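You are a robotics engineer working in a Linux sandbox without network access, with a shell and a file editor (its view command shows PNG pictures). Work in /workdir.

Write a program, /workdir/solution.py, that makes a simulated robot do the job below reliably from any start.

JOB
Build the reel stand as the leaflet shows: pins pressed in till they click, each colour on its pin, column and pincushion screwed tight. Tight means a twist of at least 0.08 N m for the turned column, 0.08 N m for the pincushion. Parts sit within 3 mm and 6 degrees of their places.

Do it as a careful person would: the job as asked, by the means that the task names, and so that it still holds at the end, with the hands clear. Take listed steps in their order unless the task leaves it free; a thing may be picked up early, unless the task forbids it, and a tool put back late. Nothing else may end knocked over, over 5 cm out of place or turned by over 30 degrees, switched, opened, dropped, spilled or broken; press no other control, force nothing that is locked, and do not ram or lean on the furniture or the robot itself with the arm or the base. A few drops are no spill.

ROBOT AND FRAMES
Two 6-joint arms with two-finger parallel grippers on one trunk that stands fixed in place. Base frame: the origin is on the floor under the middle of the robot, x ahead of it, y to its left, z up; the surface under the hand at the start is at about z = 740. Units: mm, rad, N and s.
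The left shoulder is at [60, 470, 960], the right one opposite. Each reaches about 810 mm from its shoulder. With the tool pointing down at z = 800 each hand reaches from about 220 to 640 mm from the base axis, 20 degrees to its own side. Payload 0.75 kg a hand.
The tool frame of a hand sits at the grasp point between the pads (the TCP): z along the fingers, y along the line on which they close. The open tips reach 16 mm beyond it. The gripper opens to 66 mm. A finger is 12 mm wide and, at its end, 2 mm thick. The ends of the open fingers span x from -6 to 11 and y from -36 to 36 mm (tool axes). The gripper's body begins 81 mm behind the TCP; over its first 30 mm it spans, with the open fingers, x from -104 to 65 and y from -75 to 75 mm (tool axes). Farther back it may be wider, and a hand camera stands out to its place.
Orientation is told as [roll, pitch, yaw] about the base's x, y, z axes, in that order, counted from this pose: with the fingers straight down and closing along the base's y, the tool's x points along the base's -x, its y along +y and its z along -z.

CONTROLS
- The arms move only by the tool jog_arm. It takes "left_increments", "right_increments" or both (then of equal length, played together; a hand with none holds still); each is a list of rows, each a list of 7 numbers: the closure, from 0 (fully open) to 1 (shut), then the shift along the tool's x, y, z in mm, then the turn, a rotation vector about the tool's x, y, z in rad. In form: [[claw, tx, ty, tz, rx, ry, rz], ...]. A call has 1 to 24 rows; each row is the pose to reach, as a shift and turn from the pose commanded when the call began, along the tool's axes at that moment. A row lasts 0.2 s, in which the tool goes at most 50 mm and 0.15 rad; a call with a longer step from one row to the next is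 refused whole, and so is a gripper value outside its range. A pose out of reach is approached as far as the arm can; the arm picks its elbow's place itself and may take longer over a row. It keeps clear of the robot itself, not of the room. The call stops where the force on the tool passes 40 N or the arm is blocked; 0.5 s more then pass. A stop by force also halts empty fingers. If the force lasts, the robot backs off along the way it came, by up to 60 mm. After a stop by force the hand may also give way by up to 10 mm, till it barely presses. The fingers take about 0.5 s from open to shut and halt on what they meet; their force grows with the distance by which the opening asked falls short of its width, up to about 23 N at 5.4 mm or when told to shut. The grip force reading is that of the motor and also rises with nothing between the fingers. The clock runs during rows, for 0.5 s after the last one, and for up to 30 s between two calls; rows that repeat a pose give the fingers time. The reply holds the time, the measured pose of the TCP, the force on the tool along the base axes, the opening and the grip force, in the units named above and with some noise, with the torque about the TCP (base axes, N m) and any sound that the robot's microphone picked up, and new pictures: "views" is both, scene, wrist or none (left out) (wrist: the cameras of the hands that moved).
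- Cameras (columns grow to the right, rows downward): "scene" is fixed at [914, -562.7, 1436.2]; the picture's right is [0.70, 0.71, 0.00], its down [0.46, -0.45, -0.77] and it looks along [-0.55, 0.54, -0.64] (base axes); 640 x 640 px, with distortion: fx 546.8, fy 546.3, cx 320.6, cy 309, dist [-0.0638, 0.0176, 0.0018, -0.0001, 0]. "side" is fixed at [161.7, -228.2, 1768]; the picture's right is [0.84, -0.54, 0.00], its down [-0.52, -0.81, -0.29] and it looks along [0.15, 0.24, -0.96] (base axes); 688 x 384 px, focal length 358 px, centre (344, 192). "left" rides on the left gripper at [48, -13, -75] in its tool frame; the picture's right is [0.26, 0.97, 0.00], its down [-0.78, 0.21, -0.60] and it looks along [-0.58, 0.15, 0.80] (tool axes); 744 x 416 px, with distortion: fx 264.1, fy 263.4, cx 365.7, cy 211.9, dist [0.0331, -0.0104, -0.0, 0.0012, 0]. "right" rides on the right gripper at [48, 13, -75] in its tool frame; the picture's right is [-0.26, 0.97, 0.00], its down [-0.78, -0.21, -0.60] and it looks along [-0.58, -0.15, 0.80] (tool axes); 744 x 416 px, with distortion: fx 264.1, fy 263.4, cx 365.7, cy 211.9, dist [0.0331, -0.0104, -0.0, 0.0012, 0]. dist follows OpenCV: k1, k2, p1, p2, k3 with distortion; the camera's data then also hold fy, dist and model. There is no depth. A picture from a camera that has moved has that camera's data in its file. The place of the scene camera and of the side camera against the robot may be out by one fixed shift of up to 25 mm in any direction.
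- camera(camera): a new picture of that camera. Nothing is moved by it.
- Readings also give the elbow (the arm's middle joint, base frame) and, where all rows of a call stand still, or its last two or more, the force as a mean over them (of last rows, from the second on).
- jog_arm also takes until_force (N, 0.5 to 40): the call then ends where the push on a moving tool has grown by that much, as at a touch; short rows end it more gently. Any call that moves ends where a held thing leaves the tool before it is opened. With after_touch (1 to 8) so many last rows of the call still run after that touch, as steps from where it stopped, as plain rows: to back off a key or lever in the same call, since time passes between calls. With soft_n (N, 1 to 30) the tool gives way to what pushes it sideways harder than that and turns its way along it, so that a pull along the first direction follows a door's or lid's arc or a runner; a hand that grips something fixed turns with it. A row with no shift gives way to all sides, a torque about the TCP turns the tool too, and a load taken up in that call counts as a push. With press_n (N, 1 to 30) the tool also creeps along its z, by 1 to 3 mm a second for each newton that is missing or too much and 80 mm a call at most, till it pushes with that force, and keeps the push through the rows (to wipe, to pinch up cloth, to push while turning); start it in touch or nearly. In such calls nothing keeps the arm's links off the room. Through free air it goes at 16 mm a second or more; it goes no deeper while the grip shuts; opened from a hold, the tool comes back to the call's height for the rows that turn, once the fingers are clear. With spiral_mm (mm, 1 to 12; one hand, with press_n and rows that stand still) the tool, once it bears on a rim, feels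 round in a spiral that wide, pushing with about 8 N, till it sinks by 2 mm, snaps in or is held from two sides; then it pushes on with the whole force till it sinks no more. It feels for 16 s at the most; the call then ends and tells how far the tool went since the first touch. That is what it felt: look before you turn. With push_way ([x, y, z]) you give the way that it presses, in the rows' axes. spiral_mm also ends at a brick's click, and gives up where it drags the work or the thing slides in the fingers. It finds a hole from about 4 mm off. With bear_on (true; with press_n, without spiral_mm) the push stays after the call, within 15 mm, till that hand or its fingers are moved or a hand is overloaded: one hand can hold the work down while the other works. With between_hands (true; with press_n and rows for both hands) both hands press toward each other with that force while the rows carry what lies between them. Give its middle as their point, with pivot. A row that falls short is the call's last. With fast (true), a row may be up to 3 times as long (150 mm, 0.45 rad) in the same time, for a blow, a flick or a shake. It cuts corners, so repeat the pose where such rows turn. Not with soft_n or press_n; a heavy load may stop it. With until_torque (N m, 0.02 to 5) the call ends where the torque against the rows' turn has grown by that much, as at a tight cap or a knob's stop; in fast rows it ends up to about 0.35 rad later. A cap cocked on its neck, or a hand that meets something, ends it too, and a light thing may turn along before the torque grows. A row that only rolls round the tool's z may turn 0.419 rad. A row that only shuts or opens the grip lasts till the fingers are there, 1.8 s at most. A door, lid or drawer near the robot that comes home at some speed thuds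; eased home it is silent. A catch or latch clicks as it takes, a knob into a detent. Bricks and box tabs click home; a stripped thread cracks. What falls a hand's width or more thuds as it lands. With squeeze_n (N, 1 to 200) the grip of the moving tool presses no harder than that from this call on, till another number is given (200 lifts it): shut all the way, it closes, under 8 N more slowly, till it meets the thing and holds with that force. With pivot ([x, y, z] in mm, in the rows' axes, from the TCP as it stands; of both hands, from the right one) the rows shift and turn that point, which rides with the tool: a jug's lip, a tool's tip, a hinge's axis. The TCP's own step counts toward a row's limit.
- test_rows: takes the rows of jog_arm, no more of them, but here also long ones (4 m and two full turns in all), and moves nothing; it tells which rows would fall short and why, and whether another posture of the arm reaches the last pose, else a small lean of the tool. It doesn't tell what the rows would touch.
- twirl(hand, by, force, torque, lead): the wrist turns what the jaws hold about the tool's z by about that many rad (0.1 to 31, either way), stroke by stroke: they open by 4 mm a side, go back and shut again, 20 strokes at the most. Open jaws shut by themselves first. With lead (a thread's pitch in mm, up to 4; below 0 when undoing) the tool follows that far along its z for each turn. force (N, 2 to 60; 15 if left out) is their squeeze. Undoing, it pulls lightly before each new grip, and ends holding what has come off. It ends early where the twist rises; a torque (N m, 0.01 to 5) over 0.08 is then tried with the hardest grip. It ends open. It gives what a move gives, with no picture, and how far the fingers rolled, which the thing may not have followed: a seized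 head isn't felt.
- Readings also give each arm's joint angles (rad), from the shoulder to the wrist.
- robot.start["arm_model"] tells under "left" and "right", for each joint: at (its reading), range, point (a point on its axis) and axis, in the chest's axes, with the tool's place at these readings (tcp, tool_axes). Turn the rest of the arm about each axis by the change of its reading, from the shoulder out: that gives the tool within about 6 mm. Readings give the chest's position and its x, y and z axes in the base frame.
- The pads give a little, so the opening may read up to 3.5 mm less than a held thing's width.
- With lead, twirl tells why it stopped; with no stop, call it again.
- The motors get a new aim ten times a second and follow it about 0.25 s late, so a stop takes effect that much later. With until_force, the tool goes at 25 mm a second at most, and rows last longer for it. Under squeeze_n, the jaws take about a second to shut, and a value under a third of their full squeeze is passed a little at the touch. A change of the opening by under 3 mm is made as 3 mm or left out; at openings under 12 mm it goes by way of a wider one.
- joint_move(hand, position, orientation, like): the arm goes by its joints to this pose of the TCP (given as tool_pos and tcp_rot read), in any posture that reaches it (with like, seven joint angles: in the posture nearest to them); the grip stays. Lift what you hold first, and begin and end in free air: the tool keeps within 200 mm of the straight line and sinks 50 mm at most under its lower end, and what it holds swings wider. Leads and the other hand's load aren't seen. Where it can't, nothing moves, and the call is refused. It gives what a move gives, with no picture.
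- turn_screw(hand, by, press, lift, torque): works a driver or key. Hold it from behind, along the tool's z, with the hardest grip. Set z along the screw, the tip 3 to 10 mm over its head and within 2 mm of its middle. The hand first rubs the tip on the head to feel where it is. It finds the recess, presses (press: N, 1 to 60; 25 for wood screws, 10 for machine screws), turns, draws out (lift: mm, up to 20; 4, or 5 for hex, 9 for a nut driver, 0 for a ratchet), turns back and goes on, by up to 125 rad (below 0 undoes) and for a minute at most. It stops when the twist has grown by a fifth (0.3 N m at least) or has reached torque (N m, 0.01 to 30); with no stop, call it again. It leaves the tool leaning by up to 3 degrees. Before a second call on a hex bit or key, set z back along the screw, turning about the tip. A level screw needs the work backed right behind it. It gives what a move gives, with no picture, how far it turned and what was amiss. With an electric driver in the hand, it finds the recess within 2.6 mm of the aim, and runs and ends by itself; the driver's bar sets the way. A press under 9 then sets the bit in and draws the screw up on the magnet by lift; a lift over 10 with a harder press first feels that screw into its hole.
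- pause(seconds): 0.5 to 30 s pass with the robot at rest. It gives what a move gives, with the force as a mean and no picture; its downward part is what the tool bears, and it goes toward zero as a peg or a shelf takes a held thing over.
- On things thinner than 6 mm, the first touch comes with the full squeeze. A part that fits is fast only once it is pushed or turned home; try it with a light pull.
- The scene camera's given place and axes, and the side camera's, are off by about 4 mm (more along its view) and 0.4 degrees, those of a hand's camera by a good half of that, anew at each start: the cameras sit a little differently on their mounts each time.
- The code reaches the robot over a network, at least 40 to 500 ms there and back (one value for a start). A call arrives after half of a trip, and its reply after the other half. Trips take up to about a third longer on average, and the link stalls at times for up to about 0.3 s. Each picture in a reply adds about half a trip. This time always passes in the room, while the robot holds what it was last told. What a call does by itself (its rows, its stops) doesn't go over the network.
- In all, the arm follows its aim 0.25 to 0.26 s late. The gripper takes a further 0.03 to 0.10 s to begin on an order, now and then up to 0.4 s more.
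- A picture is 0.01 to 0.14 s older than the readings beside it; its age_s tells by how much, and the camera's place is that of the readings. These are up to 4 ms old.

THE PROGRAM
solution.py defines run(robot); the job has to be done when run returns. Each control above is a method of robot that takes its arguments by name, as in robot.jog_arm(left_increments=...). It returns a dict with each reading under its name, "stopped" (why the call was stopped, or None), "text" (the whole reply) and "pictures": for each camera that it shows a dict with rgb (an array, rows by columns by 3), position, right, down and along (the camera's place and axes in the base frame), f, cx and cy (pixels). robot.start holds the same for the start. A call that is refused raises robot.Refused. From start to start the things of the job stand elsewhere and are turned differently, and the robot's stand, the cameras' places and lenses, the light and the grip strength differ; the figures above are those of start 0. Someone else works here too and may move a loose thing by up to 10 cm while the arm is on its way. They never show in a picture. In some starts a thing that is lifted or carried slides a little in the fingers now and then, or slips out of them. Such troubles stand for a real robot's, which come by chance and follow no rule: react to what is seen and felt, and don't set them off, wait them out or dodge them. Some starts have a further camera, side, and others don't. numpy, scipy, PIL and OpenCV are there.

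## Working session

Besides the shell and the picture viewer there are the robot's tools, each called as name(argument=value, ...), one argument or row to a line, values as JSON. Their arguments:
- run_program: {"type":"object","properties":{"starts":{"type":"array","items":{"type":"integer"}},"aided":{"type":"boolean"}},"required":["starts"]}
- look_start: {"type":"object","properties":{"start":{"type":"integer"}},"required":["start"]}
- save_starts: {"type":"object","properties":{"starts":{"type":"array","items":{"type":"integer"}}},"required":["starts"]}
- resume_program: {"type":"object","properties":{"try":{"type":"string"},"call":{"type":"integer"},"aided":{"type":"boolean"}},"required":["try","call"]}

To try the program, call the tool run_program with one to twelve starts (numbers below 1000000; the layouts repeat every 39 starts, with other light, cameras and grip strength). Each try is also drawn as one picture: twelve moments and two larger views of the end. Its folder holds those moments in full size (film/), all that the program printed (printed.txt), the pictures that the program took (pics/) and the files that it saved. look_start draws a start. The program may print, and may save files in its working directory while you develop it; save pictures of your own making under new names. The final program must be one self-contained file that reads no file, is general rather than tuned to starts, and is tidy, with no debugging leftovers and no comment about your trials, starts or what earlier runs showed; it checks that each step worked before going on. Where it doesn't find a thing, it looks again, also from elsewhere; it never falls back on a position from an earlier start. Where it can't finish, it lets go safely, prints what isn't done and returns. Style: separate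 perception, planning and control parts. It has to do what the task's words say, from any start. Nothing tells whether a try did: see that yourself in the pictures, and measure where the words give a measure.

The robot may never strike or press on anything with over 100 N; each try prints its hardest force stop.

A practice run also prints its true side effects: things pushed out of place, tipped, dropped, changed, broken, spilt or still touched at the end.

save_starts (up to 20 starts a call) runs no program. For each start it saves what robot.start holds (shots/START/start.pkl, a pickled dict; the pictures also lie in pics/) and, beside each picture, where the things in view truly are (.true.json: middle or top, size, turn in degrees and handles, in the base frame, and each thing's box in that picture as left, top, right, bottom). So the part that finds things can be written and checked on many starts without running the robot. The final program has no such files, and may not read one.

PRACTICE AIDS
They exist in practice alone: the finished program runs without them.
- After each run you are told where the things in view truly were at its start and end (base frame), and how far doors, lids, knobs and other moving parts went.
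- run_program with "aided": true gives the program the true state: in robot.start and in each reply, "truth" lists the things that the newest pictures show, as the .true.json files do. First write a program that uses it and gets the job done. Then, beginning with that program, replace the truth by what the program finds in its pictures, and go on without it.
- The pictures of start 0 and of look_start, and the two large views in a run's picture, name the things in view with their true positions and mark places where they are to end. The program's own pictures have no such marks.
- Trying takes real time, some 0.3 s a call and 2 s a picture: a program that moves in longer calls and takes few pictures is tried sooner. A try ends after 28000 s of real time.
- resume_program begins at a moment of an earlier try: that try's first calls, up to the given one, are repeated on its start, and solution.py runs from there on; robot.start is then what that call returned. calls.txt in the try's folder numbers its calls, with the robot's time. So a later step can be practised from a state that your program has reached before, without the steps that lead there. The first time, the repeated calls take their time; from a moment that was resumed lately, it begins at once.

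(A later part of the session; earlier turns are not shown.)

```bash
cd /workdir; cat src/c_perception.py
```

```text
# =================================================================================== PERCEPTION

OPPONENTS = np.array([[.25, .35, .2], [1., -1., 0], [.5, .5, -1.]], np.float32).T
PROFILE_STEP, PROFILE_HALF = .5, 10     # profiles across an edge: pixels a sample, samples a side
COLOUR_CAP = .33                        # colours farther apart than this are simply different


def hue(rgb):
    """Colour features that change little with the light."""
    logs = np.log(np.maximum(rgb, 0) + 10)
    return np.stack([logs[..., 0] - logs[..., 1], logs[..., 2] - logs[..., 1], .22 * logs[..., 1]], -1)


def tones(rgb):
    return rgb @ OPPONENTS


def colour_gap(a, b):
    return np.minimum(norm(a - b), COLOUR_CAP)


class Picture:
    """An undistorted picture with its camera's pose T; blind marks pixels that show nothing of use."""

    def __init__(self, shot):
        self.f, self.centre = shot['f'], np.array([shot['cx'], shot['cy']])
        self.size = np.array(shot['rgb'].shape[1::-1])
        ideal = np.array([[self.f, 0, shot['cx']], [0, self.f, shot['cy']], [0, 0, 1]])
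        lens = ideal.copy()
        lens[1, 1] = shot.get('fy', self.f)
        u, v = cv2.initUndistortRectifyMap(lens, np.array(shot.get('dist', np.zeros(5)), float), None, ideal,
                                           tuple(self.size), cv2.CV_32FC1)
        self.rgb = cv2.remap(shot['rgb'].astype(np.float32), u, v, cv2.INTER_CUBIC, borderMode=cv2.BORDER_REPLICATE)
        self.blind = (u < 2) | (v < 2) | (u > self.size[0] - 3) | (v > self.size[1] - 3)
        axes = Rotation.from_matrix(np.c_[shot['right'], shot['down'], shot['along']]).as_matrix()
        self.T = pose(axes, shot['position'])

    @property
    def eye(self):
        return self.T[:3, 3]

    def pixels(self, local):
        return local[..., :2] / np.maximum(local[..., 2:], 2) * self.f + self.centre

    def project(self, points):
        return self.pixels(carry(inv(self.T), points))

    def rays(self, uv):
        return unit(np.concatenate([(uv - self.centre) / self.f, np.ones(uv.shape[:-1] + (1,))], -1)) @ self.T[:3, :3].T

    def shows(self, uv, border=3):
        inside = ((uv > border) & (uv < self.size - 1 - border)).all(-1)
        at = np.where(inside[..., None], uv, 0).round().astype(int)
        return inside & ~self.blind[at[..., 1], at[..., 0]]

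    def sample(self, uv, image=None):
        uv = uv.astype(np.float32)
        return cv2.remap(self.rgb if image is None else image, uv[..., 0], uv[..., 1], cv2.INTER_LINEAR,
                         borderMode=cv2.BORDER_REPLICATE)

    def grid(self, step, low=(0, 0), high=None):
        high = self.size if high is None else high
        return np.dstack(np.meshgrid(np.arange(low[0], high[0], step), np.arange(low[1], high[1], step)))

    def render(self, bodies, uv):
        """Depth, index of the body and colour that the models give at these pixels."""
        shape, rays = uv.shape[:-1], self.rays(uv.reshape(-1, 2))
        depth, who = np.full(len(rays), np.inf), np.full(len(rays), -1)
        colour = np.tile(np.array(COLOURS['room'], float), (len(rays), 1))
        for i, body in enumerate(bodies):
            R = body.T[:3, :3]
            eye = (self.eye - body.T[:3, 3]) @ R
            for solid in body.solids:
                to_centre = R @ (solid.centre - eye)
                beyond = to_centre @ to_centre - solid.radius ** 2
                k = np.flatnonzero(rays @ to_centre > (np.sqrt(beyond) if beyond > 0 else -np.inf))
                if len(k):
                    far, normal, paint = solid.cast(eye, rays[k] @ R)
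                    nearer = far < depth[k]
                    k, normal, paint = k[nearer], normal[nearer] @ R.T, paint[nearer]
                    bounce = rays[k, 2:] - 2 * (rays[k] * normal).sum(1)[:, None] * normal[:, 2:]
                    mirrored = np.where(bounce > 0, COLOURS['ceiling'], .85 * colour[k])
                    colour[k] = np.where(paint < 0, mirrored, paint * (.62 + .38 * np.maximum(normal[:, 2:], -.3)))
                    depth[k], who[k] = far[nearer], i
        return depth.reshape(shape), who.reshape(shape), colour.reshape(shape + (3,))

    def open_to(self, points, bodies):
        """Which of the points the picture shows with none of the bodies well in front of them."""
        uv = self.project(points)
        return self.shows(uv) & (self.render(bodies, uv)[0] > norm(points - self.eye) - 25)

    def balance(self, bodies):
        """Scales the colours so that the mat and the table come out as in the models."""
        uv = self.grid(9)
        depth, who, colour = self.render(bodies, uv)
        place = self.eye + self.rays(uv) * np.minimum(depth, 1e4)[..., None]
        floor = (who == 0) & self.shows(uv) & (place[..., 0] < 140) & (np.abs(place[..., 1]) < 440)
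        mat = floor & (place[..., 2] > -1)
        use = mat if mat.sum() > 60 else floor
        if use.sum() > 20:
            self.rgb *= np.median(colour[use] / np.maximum(self.sample(uv)[use], 1), axis=0).astype(np.float32)

    def outline(self, points, margin):
        """The pixels within margin of the points' convex outline."""
        mask = np.zeros(self.blind.shape, np.uint8)
        cv2.fillConvexPoly(mask, cv2.convexHull(self.project(points).round().astype(np.int32)), 1)
        return cv2.dilate(mask, cv2.getStructuringElement(cv2.MORPH_ELLIPSE, (2 * margin + 1,) * 2)) > 0

    def hide(self, fingers, load=None):
        """Makes the picture blind to the fingers, but not to the top of a slim load between them."""
        hidden = np.any([self.outline(carry(fingers.T, hull.corners), 4) for hull in fingers.solids], axis=0)
        if load and load.slim:
            hidden &= ~self.outline(carry(load.T, load.skin[load.skin[:, 2] > load.height - 1]), 6)
        self.blind |= hidden

    def smooth(self, sigma):
        return tones(cv2.GaussianBlur(self.rgb, (0, 0), sigma))


class Edges:
    """Points on the edges that the wanted bodies should show, each with the colour profile across it."""

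    def __init__(self, picture, bodies, wanted=None, pitch=5):
        found = [(np.zeros((0, 3)), np.zeros((0, 3)), np.zeros(0, int))]
        for i, body in enumerate(bodies):
            local = inv(picture.T) @ body.T
            for solid in body.solids if wanted is None or body in wanted else []:
                centre = carry(local, solid.centre)
                if (np.abs(centre[:2]) - 1.8 * solid.radius < .55 * centre[2] * picture.size / picture.f).all():
                    points, tangents = solid.edges(inv(local)[:3, 3], pitch / picture.f)
                    found.append((carry(local, points), tangents @ local[:3, :3].T, np.full(len(points), i)))
        points, tangents, who = (np.concatenate(column) for column in zip(*found))
        uv = picture.pixels(points)
        across = unit(tangents[:, :2] * points[:, 2:] - points[:, :2] * tangents[:, 2:])[:, ::-1] * [1, -1]
        k = np.flatnonzero((points[:, 2] > 15) & picture.shows(uv, 6))
        depth, _, colour = picture.render(bodies, uv[k, None] + across[k, None] * np.array([[-.2], [.2]]))
        far = norm(points[k])
        k = k[(np.abs(depth.min(1) - far) < .012 * far + 1) & (norm(tones(colour[:, 0] - colour[:, 1])) > 10)]
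        self.points, self.who, self.uv, self.across = points[k], who[k], uv[k], across[k]
        at = (np.arange(2 * PROFILE_HALF) - PROFILE_HALF + .5) * PROFILE_STEP
        between = (at[1:] + at[:-1]) / 2
        blur = np.exp(-.5 * ((between[:, None] - between) / 1.3) ** 2) * PROFILE_STEP / (1.3 * np.sqrt(2 * np.pi))
        colour = picture.render(bodies, self.uv[:, None] + self.across[:, None] * at[:, None])[2]
        self.profile = blur @ np.diff(tones(colour), axis=1)
        self.window = np.exp(-.5 * (between / 2.2) ** 2)

    def search(self, picture, image, reach):
        """Finds the places across each edge, within reach pixels, that look like its profile."""
        n = int(reach / PROFILE_STEP)
        at = (np.arange(2 * (PROFILE_HALF + n)) - PROFILE_HALF - n + .5) * PROFILE_STEP
        line, along = self.uv[:, None] + self.across[:, None] * at[:, None], self.across[:, None, ::-1] * [-1, 1]
        seen = np.diff(sum(picture.sample(line + k * along, image) for k in (-1.3, 0, 1.3)) / 3, axis=1)
        slide = np.lib.stride_tricks.sliding_window_view
        weighted = (self.profile * self.window[:, None]).astype(np.float32)
        cross = np.einsum('ndci,nic->nd', slide(seen, len(self.window), axis=1), weighted)
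        expected = (weighted * self.profile).sum((1, 2))[:, None]
        present = slide((seen ** 2).sum(2), len(self.window), axis=1) @ self.window
        score = cross / np.sqrt(expected * (present + .02 * expected + 3) + 1e-9)
        score *= np.minimum(1, (6 * expected / np.maximum(present, 1e-6)) ** .25)
        a, b, c = score[:, :-2], score[:, 1:-1], score[:, 2:]
        peak = (b > a) & (b >= c) & (b > .45)
        fine = np.where(peak, .5 * (a - c) / np.minimum(a - 2 * b + c, -1e-6), 0)
        self.peak_at, self.peak = (np.arange(1 - n, n) + fine) * PROFILE_STEP, np.where(peak, (b - .45) / .55, 0)
        self.trust = np.clip(np.sqrt(expected[:, 0]) / 7, .15, 1)

    def match(self, offsets, width):
        """For each edge the best place near its offset, and how good it is."""
        merit = self.peak * np.exp(-.5 * ((self.peak_at - offsets[:, None]) / width) ** 2)
        return self.peak_at[np.arange(len(merit)), merit.argmax(1)], merit.max(1)

    def jacobian(self, picture, origin):
        """How far each edge moves across itself for a twist about origin."""
        depth = self.points[:, 2:]
        rate = np.c_[self.across, -(self.across * self.points[:, :2]).sum(1) / depth[:, 0]] * picture.f / depth
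        rate = rate @ picture.T[:3, :3].T
        return np.c_[rate, np.cross(carry(picture.T, self.points) - origin, rate)]


Fit = namedtuple('Fit', 'quality camera_cov covs counts qualities')


def fit(picture, bodies, camera_cov=None, free=None, riders=(), wanted=None, reaches=(8, 4, 2.5)):
    """Moves the camera and the free bodies (a dict of covariances) till the models' edges lie on the
    picture's. The riders move with the camera."""
    free, image = free or {}, picture.smooth(.7)
    covs = [np.eye(6) * 1e-12 if camera_cov is None else camera_cov] + list(free.values())
    blocks = [slice(6 * i, 6 * i + 6) for i in range(len(covs))]
    prior, moved = np.zeros((6 * len(covs),) * 2), np.zeros(6 * len(covs))
    for block, cov in zip(blocks, covs):
        prior[block, block] = np.linalg.inv(cov)
    for reach in reaches:
        edges = Edges(picture, bodies, wanted)
        if not len(edges.uv):
            return Fit(0., covs[0], free, dict.fromkeys(bodies, 0), dict.fromkeys(bodies, 0.))
        edges.search(picture, image, reach)
        of = {body: edges.who == i for i, body in enumerate(bodies)}
        standing = ~np.isin(edges.who, [bodies.index(body) for body in riders])
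        J = np.hstack([-edges.jacobian(picture, picture.eye) * standing[:, None]] +
                      [edges.jacobian(picture, body.T[:3, 3]) * of[body][:, None] for body in free])
        step = np.zeros(len(moved))
        for width in np.geomspace(reach, max(.9, reach / 5), 8):
            offsets, merit = edges.match(J @ step, width)
            weight = merit * edges.trust / max(1, width / 1.5) ** 2
            information = J.T @ (J * weight[:, None]) + prior
            step = np.linalg.solve(information, J.T @ (weight * offsets) - prior @ moved)
        moved += step
        for block, body in zip(blocks[1:], free):
            body.T = nudge(body.T, step[block])
        before, picture.T = picture.T, nudge(picture.T, step[:6])
        for body in riders:
            body.T = picture.T @ inv(before) @ body.T
    good, cov = (edges.match(J @ step, 1.2)[1] > .3) * edges.trust, np.linalg.inv(information)
    counts = {body: edges.trust[k].sum() for body, k in of.items()}
    return Fit(good.sum() / edges.trust.sum(), cov[:6, :6], {body: cov[b, b] for b, body in zip(blocks[1:], free)},
               counts, {body: good[k].sum() / max(counts[body], 1e-9) for body, k in of.items()})


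def likely_camera_poses(picture, bodies, span, count=3):
    """Turns the camera about itself by up to span radians; gives the poses where the edges agree best."""
    edges = Edges(picture, bodies, pitch=9)
    jump = edges.profile.sum(1)
    k = norm(jump) > 15
    if k.sum() < 10:
        return [picture.T]
    points, across, jump, image = edges.points[k], edges.across[k], unit(jump[k]), picture.smooth(2.8)
    angles, turns, scores = np.arange(-span, span + 1e-6, 4 / picture.f), [], []
    for roll in np.linspace(-.6 * span, .6 * span, 9):
        R = Rotation.from_rotvec([(a, b, roll) for a in angles for b in angles]).as_matrix()
        uv = picture.pixels(points @ R.transpose(0, 2, 1))
        seen = picture.sample(uv + 3 * across, image) - picture.sample(uv - 3 * across, image)
        agree = np.maximum((seen * jump).sum(2), 0) ** 2 / ((seen ** 2).sum(2) + 60)
        scores.append((agree * picture.shows(uv)).mean(1))
        turns.append(R)
    turns, scores, poses = np.concatenate(turns), np.concatenate(scores), []
    for _ in range(count):
        best = turns[scores.argmax()]
        poses.append(picture.T @ pose(best.T))
        scores[norm(turns[:, 2] - best[2]) < 12 / picture.f] = 0
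    return poses


def orient(picture, bodies, camera_cov, span):
    """Finds a roughly known camera's pose from the bodies in its picture."""
    results = []
    for T in likely_camera_poses(picture, bodies, span):
        picture.T = T
        results.append((fit(picture, bodies, camera_cov, reaches=(14, 8, 4)).quality, picture.T))
    quality, picture.T = max(results, key=lambda result: result[0])
    return quality


def blueness(picture, points):
    """How blue the picture is at these points, and where it is bright enough to tell."""
    uv = picture.project(points)
    rgb = picture.sample(uv, cv2.GaussianBlur(picture.rgb, (0, 0), 1))
    usable = picture.shows(uv) & (rgb.max(-1) > .45 * np.percentile(picture.rgb.max(2), 80))
    return np.log((rgb[..., 2] + 10) / (rgb[..., 0] + 10)), usable


def plane(xs, ys, z):
    return np.stack(np.broadcast_arrays(xs[:, None], ys, z), -1).astype(float)


def best_placing(votes, points, pattern, size):
    """The pose on the plane of points at which pattern(x, y) agrees best with the votes."""
    cell, results = points[1, 0, 0] - points[0, 0, 0], []
    window = plane(*(np.arange(-(half // cell), half // cell + 1) * cell for half in size), 0)
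    for yaw in np.arange(-.26, .261, .02):
        x, y, _ = np.moveaxis(carry(spin(-yaw), window), -1, 0)
        score = cv2.filter2D(np.float32(votes), -1, pattern(x, y), borderType=cv2.BORDER_CONSTANT)
        results.append((score.max(), shift(*points.reshape(-1, 3)[score.argmax()]) @ spin(yaw)))
    return max(results, key=lambda result: result[0])[1]


def find_mat(picture):
    """The board frame in the robot's base frame, roughly, from the outline of the blue mat."""
< truncated lines 277-338 >
...t.sum() / (4.6 * len(share))


class Calibration:
    """Where an arm's fingers truly are for its joint readings, learnt from its camera's pictures.

    A Kalman filter holds the joints' offsets (6), the shoulder's shift (3), a lasting twist of the
    tool (6) and a twist that holds only near the latest posture (6).
    """
    LASTING = np.r_[[.02] * 3, [.06] * 3, 15, 15, 3, [1] * 3, [.002] * 3]
    LOCAL = np.r_[[.7] * 3, [.004] * 3]

    def __init__(self, shoulder, side):
        self.nominal_shoulder, self.mount, self.last = shoulder, camera_mount(side), None
        self.x, self.cov = np.zeros(21), np.diag(np.r_[self.LASTING, self.LOCAL] ** 2)

    @property
    def shoulder(self):
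        return shift(*self.x[6:9]) @ self.nominal_shoulder

    @property
    def tool_twist(self):
        return nudge(pose(), self.x[9:15] + self.x[15:])

    def tool(self, q):
        return self.shoulder @ forward(q + self.x[:6])[0] @ self.tool_twist

    def joints(self, T):
        return inverse(inv(self.shoulder) @ T @ inv(self.tool_twist)) - self.x[:6]

    def jacobian(self, q, point):
        """The twist about point for each joint's turn."""
        _, axes, points = forward(q + self.x[:6])
        axes = axes @ self.shoulder[:3, :3].T
        return np.c_[np.cross(axes, point - carry(self.shoulder, points)), axes].T

    def _camera(self, q):
        tool = self.tool(q)
        camera, R = tool @ self.mount, tool[:3, :3]
        by_tool = np.block([[R, skew(tool[:3, 3] - camera[:3, 3]) @ R], [np.zeros((3, 3)), R]])
        return camera, np.hstack([self.jacobian(q, camera[:3, 3]), np.eye(6, 3), by_tool, by_tool])

    def predict(self, q):
        """The camera's pose and its covariance."""
        kept = np.ones(21)
        kept[15:] = 0 if self.last is None else .9 * np.exp(-norm(q - self.last) / .6)
        self.x, self.last = self.x * kept, q
        self.cov = self.cov * np.outer(kept, kept) + np.diag(np.r_[self.LASTING ** 2 * 1e-5,
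                                                                   self.LOCAL ** 2 * (1 - kept[15:] ** 2)])
        camera, H = self._camera(q)
        return camera, H @ self.cov @ H.T

    def correct(self, q, camera, camera_cov):
        """Takes in the camera's pose as fitted under the predicted covariance."""
        start = self.x
        for _ in range(3):
            expected, H = self._camera(q)
            S = H @ self.cov @ H.T
            gain = np.linalg.solve(S, H @ self.cov).T
            self.x = start + gain @ (twist_between(expected, camera) + H @ (self.x - start))
        self.cov = self.cov - .95 * gain @ (S - camera_cov) @ gain.T


def likeness(picture, others, part, slack=0.):
    """How much better the picture is explained with the part than without: in pixels, and as a share
    of the most that could be expected. The part may first slide by up to slack mm to where that is
    most. None where it is mostly out of sight."""
    uv, scale = picture.project(carry(part.T, part.skin)), norm(part.middle - picture.eye) / picture.f
    if picture.shows(uv).mean() < .35:
        return None
    step = max(1., np.ptp(uv, axis=0).max() / 40)
    n, rim = int(slack / scale / step), 5
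    uv = picture.grid(step, uv.min(0) - (n + rim) * step, uv.max(0) + (n + rim + 1) * step)
    (_, who, with_part), (_, behind, without) = picture.render(others + [part], uv), picture.render(others, uv)
    shown, seen, without = picture.shows(uv), hue(picture.sample(uv)), hue(without)
    covered, middle = np.uint8(who == len(others)), np.pad(np.ones(np.subtract(who.shape, 2 * n), bool), n)
    inside = np.nonzero(covered & middle)
    around = np.nonzero((cv2.dilate(covered, np.ones((9, 9))) > cv2.dilate(covered, np.ones((5, 5)))) & middle)
    if shown[inside].sum() < 12:
        return None
    offsets = np.unique(np.linspace(-n, n, 13).round().astype(int))
    slides, with_part = np.array(list(itertools.product(offsets, offsets))), hue(with_part[inside])
    k = inside[0] + slides[:, 1:], inside[1] + slides[:, :1]
    unexplained = np.where(behind < 0, COLOUR_CAP / 2, colour_gap(seen, without))
    gains = ((unexplained[k] - colour_gap(seen[k], with_part)) * shown[k]).sum(1)
    best = gains.argmax()
    ray = picture.rays(picture.project(part.middle) + slides[best] * step)
    if n and ray[2] < -.3:
        part.T = shift(*(picture.eye + ray * (part.middle - picture.eye)[2] / ray[2] - part.middle)) @ part.T
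    most = (np.maximum(colour_gap(without[k][best], with_part), .08) * shown[k][best]).sum()
    k = around[0] + slides[best, 1], around[1] + slides[best, 0]
    spilt = (colour_gap(seen[k], np.median(with_part, axis=0)) < unexplained[k] - .05) & shown[k]
    alone = np.clip(1.6 - 2.2 * spilt.sum() / max(shown[k].sum(), 1), 0, 1)
    return alone * gains[best] * step ** 2 / COLOUR_CAP, alone * gains[best] / max(most, 1.)


def colour_spots(part, pictures, others, count):
    """The places on the table that have most of the part's main colour and are not explained otherwise."""
    points = plane(np.arange(-270, 260, 2), np.arange(-600, 600, 2), min(.6 * part.height, 2 * part.radius) - 3)
    lathe = part.solids[0]
    areas = norm(lathe.steps) * (lathe.profile[:-1, 0] + lathe.profile[1:, 0]) * (1.2 + lathe.normals[:, 1])
    paint = max(map(tuple, lathe.colours), key=lambda c: areas[(lathe.colours == c).all(1)].sum())
    paint, radius = (COLOURS['ceiling'], 6.5) if paint[0] < 0 else (np.multiply(paint, .9), max(part.radius, 5))
    reach = np.hypot(*np.mgrid[-45:46, -45:46]) * 2
    disc, ring = (np.float32(k / k.sum()) for k in (reach < .85 * radius, np.abs(reach - 1.3 * radius - 16) < 5))
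    total, weights = 0, .1
    for picture in pictures:
        seen, (depth, behind, known) = hue(picture.rgb[::2, ::2]), picture.render(others, picture.grid(2))
        unexplained = np.where(behind < 0, COLOUR_CAP / 2, colour_gap(seen, hue(known)))
        gain = np.maximum(unexplained - colour_gap(seen, hue(np.array(paint))), 0) / COLOUR_CAP
        uv, far = picture.project(points), norm(points - picture.eye)
        shown = np.float32(picture.shows(uv) & (picture.sample(uv).max(2) > 45) &
                           (picture.sample(uv / 2, np.float32(np.minimum(depth, 1e4))) > far - 15))
        gain = picture.sample(uv / 2, np.float32(gain)) * shown
        weight = cv2.filter2D(shown, -1, disc) ** 2 * picture.f / far
        total += weight * (cv2.filter2D(gain, -1, disc) - 2 * cv2.filter2D(gain, -1, ring))
        weights += weight
    score, spots = total / weights, []
    while len(spots) < count and score.max() > .04:
        spots.append(points.reshape(-1, 3)[score.argmax()] * (1, 1, 0))
        score[norm((points - spots[-1])[..., :2]) < radius + 15] = 0
    return spots


def resting_poses(part, spot):
    """The ways in which the part could rest with its middle over spot, as (pose, covariance)."""
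    floor, half = float(floor_at(spot)), UP * part.height / 2
    edges = [(spot[0] - MAT_X[0], (-1, 0, 0)), (MAT_X[1] - spot[0], (1, 0, 0)),
             (spot[1] - MAT_Y[0], (0, -1, 0)), (MAT_Y[1] - spot[1], (0, 1, 0))]
    inside, outward = min(edges)
    near_edge = abs(inside) < part.radius + 10
    stands = [(EYE, level, spread((5, 5, .3), (.004, .004, .3))) for level in
              ((0., -MAT_THICKNESS) if near_edge else (floor,))]
    if near_edge:
        lean = np.arctan(1.3 * MAT_THICKNESS / (2 * part.radius))
        stands.append((rot(np.cross(UP, outward) * lean), part.radius * np.sin(lean) - MAT_THICKNESS,
                       spread((5, 5, 1.5), (.1, .1, .3), pivot=half)))
    for R, level, cov in stands:
        for yaw in np.arange(12) * np.pi / 6 if part.keyed else (0,):
            yield pose(R, spot * (1, 1, 0) - R @ half * (1, 1, 0) + UP * level) @ spin(yaw), cov
    if part.height > 1.2 * part.radius:
        for yaw in np.arange(0, np.pi if part.two_way else 2 * np.pi, np.pi / 8):
            R = rot(UP * yaw) @ rot((0, np.pi / 2, 0))
            cov = spread((5, 5, 2 if near_edge else .5), (.01, .15 if near_edge else .05, .25), rot(UP * yaw), R @ half)
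            yield pose(R, spot * (1, 1, 0) - R @ half + UP * (floor + part.radius)), cov


def misfit(part):
    """How far the part is from resting on the mat or the table, in mm."""
    skin = carry(part.T, part.skin)
    sunk, afloat = (floor_at(skin, -2) - skin[:, 2]).max(), (skin[:, 2] - floor_at(skin, 2)).min()
    overhanging = part.T[2, 2] > .998 and part.T[2, 3] > floor_at(part.middle, 2) + 3
    return max(sunk, afloat, 6. * overhanging)


def settle(part, picture, others, spot):
    """The resting pose near spot that explains the picture best, as (share, pose, covariance)."""
    near = [body for body in others if not isinstance(body, Part) or norm(body.middle - spot) < 160]
    ranked, results = [], []
    for part.T, cov in resting_poses(part, spot):
        seen = likeness(picture, near, part, 14)
        if seen:
            ranked.append((seen[0] + 1e6 * (part.T[2, 2] > .7 and not part.keyed), part.T, cov))
    for _, part.T, cov in sorted(ranked, key=lambda entry: -entry[0])[:6]:
        result = fit(picture, near + [part], free={part: cov}, wanted=[part], reaches=(5, 3))
        seen = likeness(picture, near, part)
        if seen:
            quality = result.qualities[part]
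            merit = seen[0] * (.3 + quality) * (1 if misfit(part) < 3 else .7)
            results.append((merit, (seen[1] + quality) / 2, part.T, cov))
    return max(results, key=lambda result: result[0])[1:] if results else (0., None, None)


def brass_share(picture, pin, others):
    """How much of a pin's length in sight looks like brass, which mirrors anything but blue; else None."""
    points = carry(pin.T, np.outer(np.linspace(.3, .95, 14) * pin.height, UP))
    shown = picture.open_to(points, others)
    return (hue(picture.sample(picture.project(points)[None])[0])[shown, 1] < -.35).mean() if shown.sum() > 3 else None


def support(picture, part, others):
    """How well the picture's colours bear a part out at its pose, up to 1; None if it is out of sight."""
    if part.slim:
        share = brass_share(picture, part, others)
        return share and .8 * share
    T = part.T
    seen = picture.open_to(carry(T, part.skin[::5]), others).mean() > .6 and likeness(picture, others, part, 7)
    part.T = T
    return np.clip(seen[1], -.3, .8) if seen else None


def agreement(part, pictures, others):
    """How well the pictures that show its place bear the part out there, as a mean share."""
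    total, weights = 0., .3
    for picture in pictures:
        share, weight = support(picture, part, others), np.sqrt(picture.f / norm(part.middle - picture.eye))
        if share is not None:
            total, weights = total + weight * share, weights + weight
    return total / weights


def search(part, pictures, others, count=5):
    """Looks for a loose part anywhere in the pictures; gives (share, pose, covariance) of the best place."""
    best = (0., None, None)
    for spot in colour_spots(part, pictures, others, count):
        around = spot + np.array([(a, b, c) for a in (-1, 1) for b in (-1, 1) for c in (0, 1)]) * part.radius
        clearest = max(pictures, key=lambda p: p.open_to(around, others).mean() ** 3 * p.f / norm(spot - p.eye))
        share, part.T, cov = settle(part, clearest, others, spot)
        if part.T is not None:
            best = max(best, ((share + agreement(part, pictures, others)) / 2, part.T, cov), key=lambda r: r[0])
        if best[0] > .6:
            break
    return best


def find_slipped(picture, bodies, load, tool):
    """Moves a held part to where the picture shows it, after it has slid or swung in the fingers."""
    pad, across, start, results = carry(tool, PAD), tool[:3, 1], load.T, []
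    for slide, angle in itertools.product((0, 4, 8, 13, -4), (0, .12, -.12, .3, -.3, .55, -.55)):
        load.T = shift(*pad) @ pose(rot(across * angle)) @ shift(*-pad) @ start @ shift(z=-slide)
        cov = spread((2, .3, 2), (.02, .08, .02), tool[:3, :3], pad - load.T[:3, 3])
        result = fit(picture, bodies, free={load: cov}, wanted=[load], reaches=(7, 3))
        results.append((result.qualities[load] - .004 * abs(slide) - .1 * abs(angle), load.T))
        if results[-1][0] > .7:
            break
    quality, load.T = max(results, key=lambda result: result[0])
    return quality


class Scene:
    """All that is known of the things on the table. fitted tells what each built-in part rides on, and how."""
    BASE_PLAY = spread((.7, .7, .05), (.0005, .0005, .006))

    def __init__(self):
        self.board, self.base, self.easel = make_board(), make_base(), make_easel()
        self.pins = [make_pin(f'pin {k + 1}') for k in range(len(HOLDERS))]
        self.reels = {colour: make_reel(colour) for colour in (*LARGE_REELS, *SMALL_REELS)}
        self.column, self.tier, self.thimble, self.cushion = make_column(), make_tier(), make_thimble(), make_cushion()
        self.parts = [*self.pins, self.tier, self.cushion, self.column, *self.reels.values(), self.thimble]
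        self.fitted = {}

    def known(self, *but):
        bodies = [self.board, self.base, self.easel, *self.parts]
        return [body for body in bodies if body.T is not None and body not in but]

    def fix(self, part, holder):
        self.fitted[part] = holder, inv(holder.T) @ part.T

    def see(self, arm, free=None, ignored=None):
        """Takes in the hand's newest picture: corrects the arm's calibration, the base and the free
        parts (a dict of covariances), without regard to some points of the load. Gives the picture and
        the fit."""
        picture, calibration, free = Picture(arm.reply['pictures'][arm.name]), arm.calibration, free or {}
        picture.T, cov = calibration.predict(arm.q)
        riders = [make_fingers(arm.opening + (1.2 if arm.load else 0), arm.tool)]
        if arm.load:
            arm.load.T = arm.tool @ arm.in_hand
            riders.append(arm.load)
        picture.hide(*riders)
        if ignored is not None:
            picture.blind |= picture.outline(carry(arm.load.T, ignored), 7)
        landmarks, doubt = [self.board, self.base], np.sqrt(np.trace(cov[3:, 3:]))
        if doubt > .035:
            orient(picture, landmarks, cov, min(2 * doubt, .2))
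        picture.balance(self.known())
        result = fit(picture, self.known() + riders[:1], cov, {self.base: self.BASE_PLAY, **free}, riders,
                     landmarks + list(free))
        if result.quality > .3:
            calibration.correct(arm.q, picture.T, result.camera_cov)
        if arm.load:
            arm.in_hand = inv(riders[0].T) @ arm.load.T
        for part in free:
            part.cov = result.covs[part]
        for part, (holder, local) in self.fitted.items():
            if part in free:
                self.fix(part, holder)
            else:
                part.T = holder.T @ local
        return picture, result
```

```bash
cd /workdir; sed -n 272,342p src/c_perception.py; cat src/d_planning.py
```

```text
    return max(results, key=lambda result: result[0])[1]


def find_mat(picture):
    """The board frame in the robot's base frame, roughly, from the outline of the blue mat."""
    def mat(x, y):
        outside = np.maximum(np.maximum(MAT_X[0] - x, x - MAT_X[1]), np.abs(y) - MAT_Y[1])
        return np.where((outside < 0) & (np.maximum(np.abs(x), np.abs(y)) > 70), 1., -1. * (outside < 35))

    points = plane(np.arange(0, 1000, 5), np.arange(-900, 900, 5), TABLE_TOP + MAT_THICKNESS)
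    blue, usable = blueness(picture, points)
    votes = np.clip((blue - np.percentile(blue[usable], (10, 95)).mean()) / .15, -1, 1) * usable
    return best_placing(votes, points, mat, (280, 460))


def find_easel(pictures):
    """The easel's pose, from where the leaflet's white margin meets the table."""
    def foot(x, y):
        return np.sign(x) * (np.abs(x) < 14) * np.where(np.abs(y) < EASEL_HALF_WIDTH, 1., -1. * (x > 0))

    points, votes = plane(np.arange(MAT_X[1] + 6, 400, 3), np.arange(-500, 500, 3), -MAT_THICKNESS), 0
    for picture in pictures:
        blue, usable = blueness(picture, points)
        votes = votes + np.clip((blue + .1) / .12, -1, 1) * usable
    return shift(z=MAT_THICKNESS) @ best_placing(votes, points, foot, (75, EASEL_HALF_WIDTH + 30))


def find_board(picture, bodies):
    """The board frame in the robot's base frame and how well the bodies fit. Puts the fixed camera's
    picture into the board frame."""
    given = picture.T
    picture.T = inv(find_mat(picture)) @ given
    orient(picture, bodies, spread(15, .02), .03)
    picture.balance(bodies)
    quality = fit(picture, bodies, spread(5, .01)).quality
    T = given @ inv(picture.T)
    return shift(*T[:2, 3], TABLE_TOP + MAT_THICKNESS) @ spin(np.arctan2(T[1, 0], T[0, 0])), quality


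def measure_mount(picture, mount, opening):
    """The hand camera's pose in the frame of the fingers, from the fingers' outlines."""
    grey, share = cv2.GaussianBlur(picture.rgb.mean(2), (0, 0), .7), np.linspace(0, 1, 16)[:, None]
    lines = np.array([(a + share * (b - a) + (0, opening / 2, 0)) * (1, side, 1)
                      for side in (1, -1) for a, b in FINGER_LINES])
    cores = np.repeat([(4, side * (opening / 2 + 2), -10) for side in (1, -1)], 3, axis=0)
    prior, twist = np.linalg.inv(spread(2.2, .002)), np.zeros(6)

    def project(twist, points):
        return picture.pixels(carry(inv(nudge(mount, twist)), points))

    for reach in (22, 14, 8, 5, 3, 2, 2):
        uv = project(twist, lines)
        outward = unit(uv[:, -1] - uv[:, 0])[:, ::-1] * [1, -1]
        outward *= np.sign(((uv.mean(1) - project(twist, cores)) * outward).sum(1))[:, None]
        outward, uv, at = np.repeat(outward, len(share), 0), uv.reshape(-1, 2), np.arange(-reach - 2, reach + 2.1, .5)
        seen = picture.sample(uv[:, None] + outward[:, None] * at[:, None], grey)
        rise = seen[:, 4:-2] - seen[:, 2:-4]
        score = rise * (seen[:, :-6] < .55 * seen[:, 6:]) * (seen[:, :-6] < .45 * np.percentile(grey, 85))
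        i, j = np.arange(len(uv)), np.clip(score.argmax(1), 1, rise.shape[1] - 2)
        a, b, c = rise[i, j - 1], rise[i, j], rise[i, j + 1]
        offset = at[3:-3][j] + .5 * np.clip(.5 * (a - c) / np.minimum(a - 2 * b + c, -1e-6), -1, 1)
        weight = (score[i, j] > 4) * picture.shows(uv, 5) / (1 + (3 * offset / reach) ** 2) ** 2
        weight *= np.repeat([1, 1, .3] * 2, len(share))
        J = np.array([((project(twist + 1e-4 * e, lines).reshape(-1, 2) - uv) * outward).sum(1) * 1e4
                      for e in np.eye(6)]).T
        twist = twist + np.linalg.solve(J.T @ (J * weight[:, None]) + prior, J.T @ (weight * offset) - prior @ twist)
    return nudge(mount, twist), weight.sum() / (4.6 * len(share))


class Calibration:
    """Where an arm's fingers truly are for its joint readings, learnt from its camera's pictures.
# ===================================================================================== PLANNING

PITCHES, AZIMUTHS = np.radians(np.arange(-90, 91, 5)), np.arange(24) * np.pi / 12
FINGER_GAP = 7.         # between each open finger and the part
BACK_OFF = 45.          # the hand comes in along its fingers from this far
HEADROOM = 16.          # a carried part stops this far over what it goes on or in
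CRUISE = 44.            # paths keep above this height, in case a loose part has been moved
HOP_COST = 2.           # against the cost of awkward postures and tight places
FINGERTIPS = np.array([4.8, 0., 16.])

# One arm takes a part that it sees at seen_at with its tool at pick, and brings it to the place.
Hop = namedtuple('Hop', 'cost arm seen_at pick place')
# An arm holds a part with its tool at this pose; if it is screwed, it can turn it clockwise by arc.
Hold = namedtuple('Hold', 'cost arm tool arc')


class Place:
    """Where a part can go: at the pose local on the body holder. It enters by entry mm, and finds its
    way in from capture mm aside."""

    def __init__(self, holder, local, entry=0., capture=3., screwed=False):
        self.holder, self.local, self.entry, self.capture, self.screwed = holder, local, entry, capture, screwed

    @property
    def T(self):
        return self.holder.T @ self.local


def strain(q):
    """How awkward the postures are; infinite for those that the arm cannot or should not take."""
    waist, shoulder, elbow, forearm, pitch, roll = np.moveaxis(q, -1, 0)
    outward = norm(UPPER_ARM) * np.sin(shoulder + ELBOW_STRAIGHT) + FOREARM * np.sin(shoulder + elbow)
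    slack = np.stack([(elbow - .5) / .45, (2.45 - elbow) / .3, (1.18 - shoulder) / .1, (pitch - .4) / .3,
                      (2.1 - pitch) / .2, (1.7 - abs(forearm)) / .6, (2.85 - abs(roll)) / .5,
                      (outward * np.cos(waist) - 70) / 40], -1)
    cost = (np.maximum(1 - slack, 0) ** 2).sum(-1) + .03 * roll ** 2 + .15 * forearm ** 2
    return np.where((slack > 0).all(-1), cost, np.inf)


def tool_poses(point):
    """Tool poses, by pitch and azimuth, that have this point of the tool at the origin. A pitch above
    zero leans the fingers along the azimuth and takes the camera down."""
    return np.array([[spin(azimuth) @ pose(rot((0, -pitch, 0)) @ DOWN) @ shift(*-point) for azimuth in AZIMUTHS]
                     for pitch in PITCHES])


PINCHES = tool_poses(PAD)


def opening_for(part):
    return min(part.grip_width + 2 * FINGER_GAP, FULL_OPENING)


def aligned(T, axis):
    """T swung about its origin till its z lies along the axis."""
    return pose(swing(T[:3, 2], axis) @ T[:3, :3], T[:3, 3])


def nearest_equal(part, T, reference):
    """Of the poses that look the same as T for this part, the one nearest to the reference."""
    if part.two_way and T[:3, 2] @ reference[:3, 2] < 0:
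        T = part.flipped(T)
    return T if part.keyed else pose(aligned(reference, T[:3, 2])[:3, :3], T[:3, 3])


def levelled(part, T):
    """T turned about the part's axis so that its y is level, if that makes no difference to the part."""
    across = np.cross(UP, T[:3, 2])
    if part.keyed or norm(across) < .05:
        return T
    return pose(np.c_[np.cross(unit(across), T[:3, 2]), unit(across), T[:3, 2]], T[:3, 3])


def off_the_floor(tools, opening):
    """The tool poses, raised where the fingertips would touch the mat or the table."""
    tips = np.vstack([np.add(FINGER_TIP[:4], (0, opening / 2, 0)) * (1, side, 1) for side in (1, -1)])
    tips = tips @ np.swapaxes(tools[..., :3, :3], -1, -2) + tools[..., None, :3, 3]
    tools = tools.copy()
    tools[..., 2, 3] += np.maximum((floor_at(tips) + 1.5 - tips[..., 2]).max(-1), 0)
    return tools


def envelope(part, T):
    """A prism round the part at the pose T."""
    a = np.arange(8) * np.pi / 4
    return Hull(carry(T, [(1.06 * part.radius * np.cos(b), 1.06 * part.radius * np.sin(b), z)
                          for b in a for z in (0, part.height)]))


def clearance(tools, opening, points, load=None):
    """For each tool pose, how far the hand and its load stay from the points and the floor."""
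    room = np.empty(len(tools))
    outline = [np.add(hull.corners, (0, opening / 2, 0)) * (1, side, 1) for hull in FINGER for side in (1, -1)]
    outline = np.vstack(outline + ([load.corners] if load else []))
    for i, T in enumerate(tools):
        local = carry(inv(T), points)
        near = local[norm(local) < 190]
        folded = np.c_[near[:, 0], np.abs(near[:, 1]) - opening / 2, near[:, 2]]
        slim, bulky = carry(T, outline), carry(T, PALM_OUTLINE)
        room[i] = np.concatenate(
            [hull.distance(folded) for hull in FINGER] + [hull.distance(local[local[:, 2] < -30]) - 4 for hull in PALM] +
            [slim[:, 2] - floor_at(slim) + 4, bulky[:, 2] - floor_at(bulky, 20) - 4] +
            ([load.distance(near)] if load else [])).min()
    return room


def surface(bodies):
    """Points on all of the bodies that stand out above the mat."""
    return np.vstack([carry(body.T, body.skin) for body in bodies])


class Station:
    """What it costs each arm to hold a part at a place, by pitch and azimuth of the grip; or, for a part
    that is in the hand already, by azimuth alone."""

    def __init__(self, part, place, arms, points, in_hand=None):
        self.part, self.place, self.arms, self.points, self.checked = part, place, arms, points, False
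        if in_hand is None:
            self.tools = off_the_floor(place.T @ shift(z=part.grip_height) @ PINCHES, opening_for(part))
        else:
            self.tools = place.T @ np.array([[spin(a) for a in ([0] if part.keyed else AZIMUTHS)]]) @ inv(in_hand)
        stages = (self.tools, self.tools @ shift(z=-BACK_OFF), shift(z=place.entry + HEADROOM) @ self.tools)
        camera_side, across, along = np.moveaxis(self.tools[..., 2, :3], -1, 0)
        self.joints = np.array([[arm.calibration.joints(T) for T in stages] for arm in arms])
        self.cost = (strain(self.joints).max(1) + 1.2 * np.arccos(np.clip(-along, -1, 1)) ** 2 + 20 * across ** 2 +
                     3 * np.maximum(camera_side + .1, 0) ** 2)
        self.cost[:, (np.abs(across) > .4) | (along > -.35)] = np.inf
        self.arcs = np.zeros(self.cost.shape)

    def check(self):
        """Adds the cost of coming close to things, which takes longer to find."""
        opening, usable, self.checked = opening_for(self.part), np.isfinite(self.cost).any(0), True
        points = np.vstack([self.points[norm(self.points - self.place.T[:3, 3]) < 270],
                            carry(self.place.T, self.part.skin)])
        room = np.where(usable, np.inf, -1.)
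        for back in (0, 30):
            usable = room > 2
            room[usable] = np.minimum(room[usable], clearance(self.tools[usable] @ shift(z=-back), opening, points))
        self.cost = self.cost + np.where(room > 2, np.maximum(1 - (room - 2) / 4.5, 0) ** 2, np.inf)
        if self.place.screwed:
            self.weigh_strokes()
        return self

    def weigh_strokes(self):
        """Lets each grip cost what the best clockwise stroke from it does."""
        q, worst, options = self.joints[:, 0], self.cost, []
        smooth = np.abs(q - np.roll(q, 1, 2)).max(-1) < .7
        for steps in range(1, 17):
            onward = np.where(np.roll(smooth, steps - 1, 2), np.roll(self.cost, steps, 2), np.inf)
            worst = np.maximum(worst, onward)
            options.append(worst + 10 / steps)
        self.cost, self.arcs = np.min(options, axis=0), (np.argmin(options, axis=0) + 1) * AZIMUTHS[1]

    @property
    def holds(self):
        """The least cost for each way of holding the part that makes a difference to it."""
        return self.cost if self.part.keyed else self.cost.min(2, keepdims=True)

    def best(self):
        index = np.unravel_index(self.cost.argmin(), self.cost.shape)
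        return Hold(self.cost[index], self.arms[index[0]], self.tools[index[1:]], self.arcs[index])


def plan_hop(part, start, goal, relays, arms, points):
    """The first hop of the cheapest route for the part to its goal: directly or by way of relays."""
    ends_up = [part.T, part.flipped(part.T)] if part.two_way else [part.T]
    starts = [Place(start.holder, inv(start.holder.T) @ levelled(part, T), start.entry) for T in ends_up]
    stations = [Station(part, place, arms, points) for place in [goal] + starts + relays]
    while True:
        holds = np.array([station.holds.ravel() for station in stations])
        hops = np.array([(holds + row).min(1) for row in holds]) + HOP_COST
        to_goal, onward = shortest_path(hops, indices=0, return_predecessors=True)
        route = [1 + to_goal[1:1 + len(starts)].argmin()]
        if not np.isfinite(to_goal[route[0]]):
            return Hop(np.inf, None, None, None, None)
        while route[-1]:
            route.append(onward[route[-1]])
        unchecked = [stations[i] for i in route if not stations[i].checked]
        if not unchecked:
            break
        unchecked[0].check()
    first, second = stations[route[0]], stations[route[1]]
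    a, p, z = np.unravel_index((first.holds + second.holds).argmin(), first.holds.shape)
    pick = first.tools[p, z if part.keyed else first.cost[a, p].argmin()]
    return Hop(to_goal[route[0]], arms[a], first.place.T, pick, second.place)


def free_spots(part, board, points):
    """Places on the mat where the part can be set down with room round it."""
    spots = [np.array([x, y, 0.]) for x in (-175, -140, -100, -20) for y in range(-300, 301, 50)]
    spots = [spot for spot in spots if norm((points - spot)[:, :2]).min() > part.radius + 28
             and spot[0] - part.radius > MAT_X[0] + 5]
    poses = [shift(*spot) @ spin(k * np.pi / 2) for spot in spots for k in range(4 if part.keyed else 1)]
    poses = [] if part.slim else poses
    if abs(part.T[2, 2]) < .5:
        lying = pose(rot((0, np.pi / 2, 0)), (-part.height / 2, 0, part.radius))
        poses += [shift(*spot) @ spin(k * np.pi / 4) @ lying for spot in spots[::3] for k in range(8)]
    return [Place(board, T) for T in poses]


def plan_press(top, arms, points):
    """The best way to set the shut fingertips on the point top from above."""
    tools = (shift(*top) @ tool_poses(FINGERTIPS)).reshape(-1, 4, 4)
    lean, options = np.arccos(np.clip(-tools[:, 2, 2], -1, 1)), []
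    for arm in arms:
        cost = strain(np.array([arm.calibration.joints(shift(z=z) @ tools) for z in (0, 20)])).max(0)
        cost = cost + 10 * lean ** 2 + 3 * np.maximum(tools[:, 2, 0], 0) + np.where(lean < .62, 0, np.inf)
        options += [Hold(cost[i], arm, tools[i], 0.) for i in np.flatnonzero(np.isfinite(cost))]
    for hold in sorted(options, key=lambda hold: hold.cost):
        if clearance([shift(z=-3) @ hold.tool], 0., points)[0] > 6:
            return hold
    raise Trouble('no hand can press there')


def plan_view(arm, target, distance, points, avoid=()):
    """The cheapest posture in which the hand's camera sees the target from that far, away from the
    camera places to avoid; as (cost, joints)."""
    mount = arm.calibration.mount
    tools = (shift(*target) @ tool_poses(carry(mount, unit(np.array([0, .12, 1.])) * distance))).reshape(-1, 4, 4)
    cameras, q = tools @ mount, arm.calibration.joints(tools)
    cost = strain(q) + 3 * (np.arccos(-cameras[:, 2, 2]) - .55) ** 2 + np.where(cameras[:, 2, 2] > -.35, np.inf, 0)
    for eye in avoid:
        cost = cost + 2 * np.exp(-(norm(cameras[:, :3, 3] - eye) / (.5 * distance)) ** 2)
    for i in np.argsort(cost)[:60]:
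        if np.isfinite(cost[i]) and clearance(tools[i:i + 1], FULL_OPENING, points)[0] > 25:
            return cost[i], q[i]
    return np.inf, None


def plan_path(arm, end, opening, points, load=None):
    """Postures from the arm's own to end that keep clear of things, with the shoulder raised on the
    way no more than it takes."""
    start, raised, best = arm.q, np.array([0, -1., 0, 0, 0, 0]), (-np.inf, None)
    for a, b in sorted(itertools.product((0, .05, .12, .22, .36, .55), repeat=2), key=lambda ab: sum(ab) + max(ab)):
        corners = [start, start + a * raised, end + b * raised, end]
        path = np.vstack([np.linspace(p, q, int(norm((q - p) * (1, 1, .7, .4, .4, .2)) / .035) + 2)
                          for p, q in zip(corners, corners[1:])])
        tools = np.array([arm.calibration.tool(q) for q in path])
        room, at = clearance(tools, opening, points, load), tools[:, :3, 3]
        needed = np.minimum(room[0] - 2 + .2 * norm(at - at[0]), room[-1] - 2 + .2 * norm(at - at[-1]))
        lowest = (tools[:, 2, :3] @ np.vstack([FINGERTIPS, *([load.corners] if load else [])]).T).min(1) + at[:, 2]
        away = np.minimum(norm((at - at[0])[:, :2]), norm((at - at[-1])[:, :2]))
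        spare = min((room - np.minimum(needed, 16)).min(), np.where(away > 45, lowest - CRUISE - 10, 1).min())
        if spare > best[0]:
            best = spare, corners[1:]
        if spare > 0:
            break
    if best[0] < -8:
        raise Trouble('no free path')
    return best[1]


class Groping:
    """Where to try next for a hole, as an offset from where it is seen, given the tries that failed."""
    CELL = .2

    def __init__(self, capture):
        self.capture, self.offsets = capture, plane(*[np.arange(-30, 31) * self.CELL] * 2, 0)
        self.chance = (1 + (norm(self.offsets) / 1.6) ** 2) ** -2.5

    def failed_at(self, offset):
        self.chance *= 1 - .75 * np.exp(-(norm((self.offsets - offset)[..., :2]) / self.capture) ** 4)

    @property
    def next(self):
        worth = cv2.GaussianBlur(self.chance, (0, 0), .6 * self.capture / self.CELL)
        return self.offsets.reshape(-1, 3)[worth.argmax()]
```

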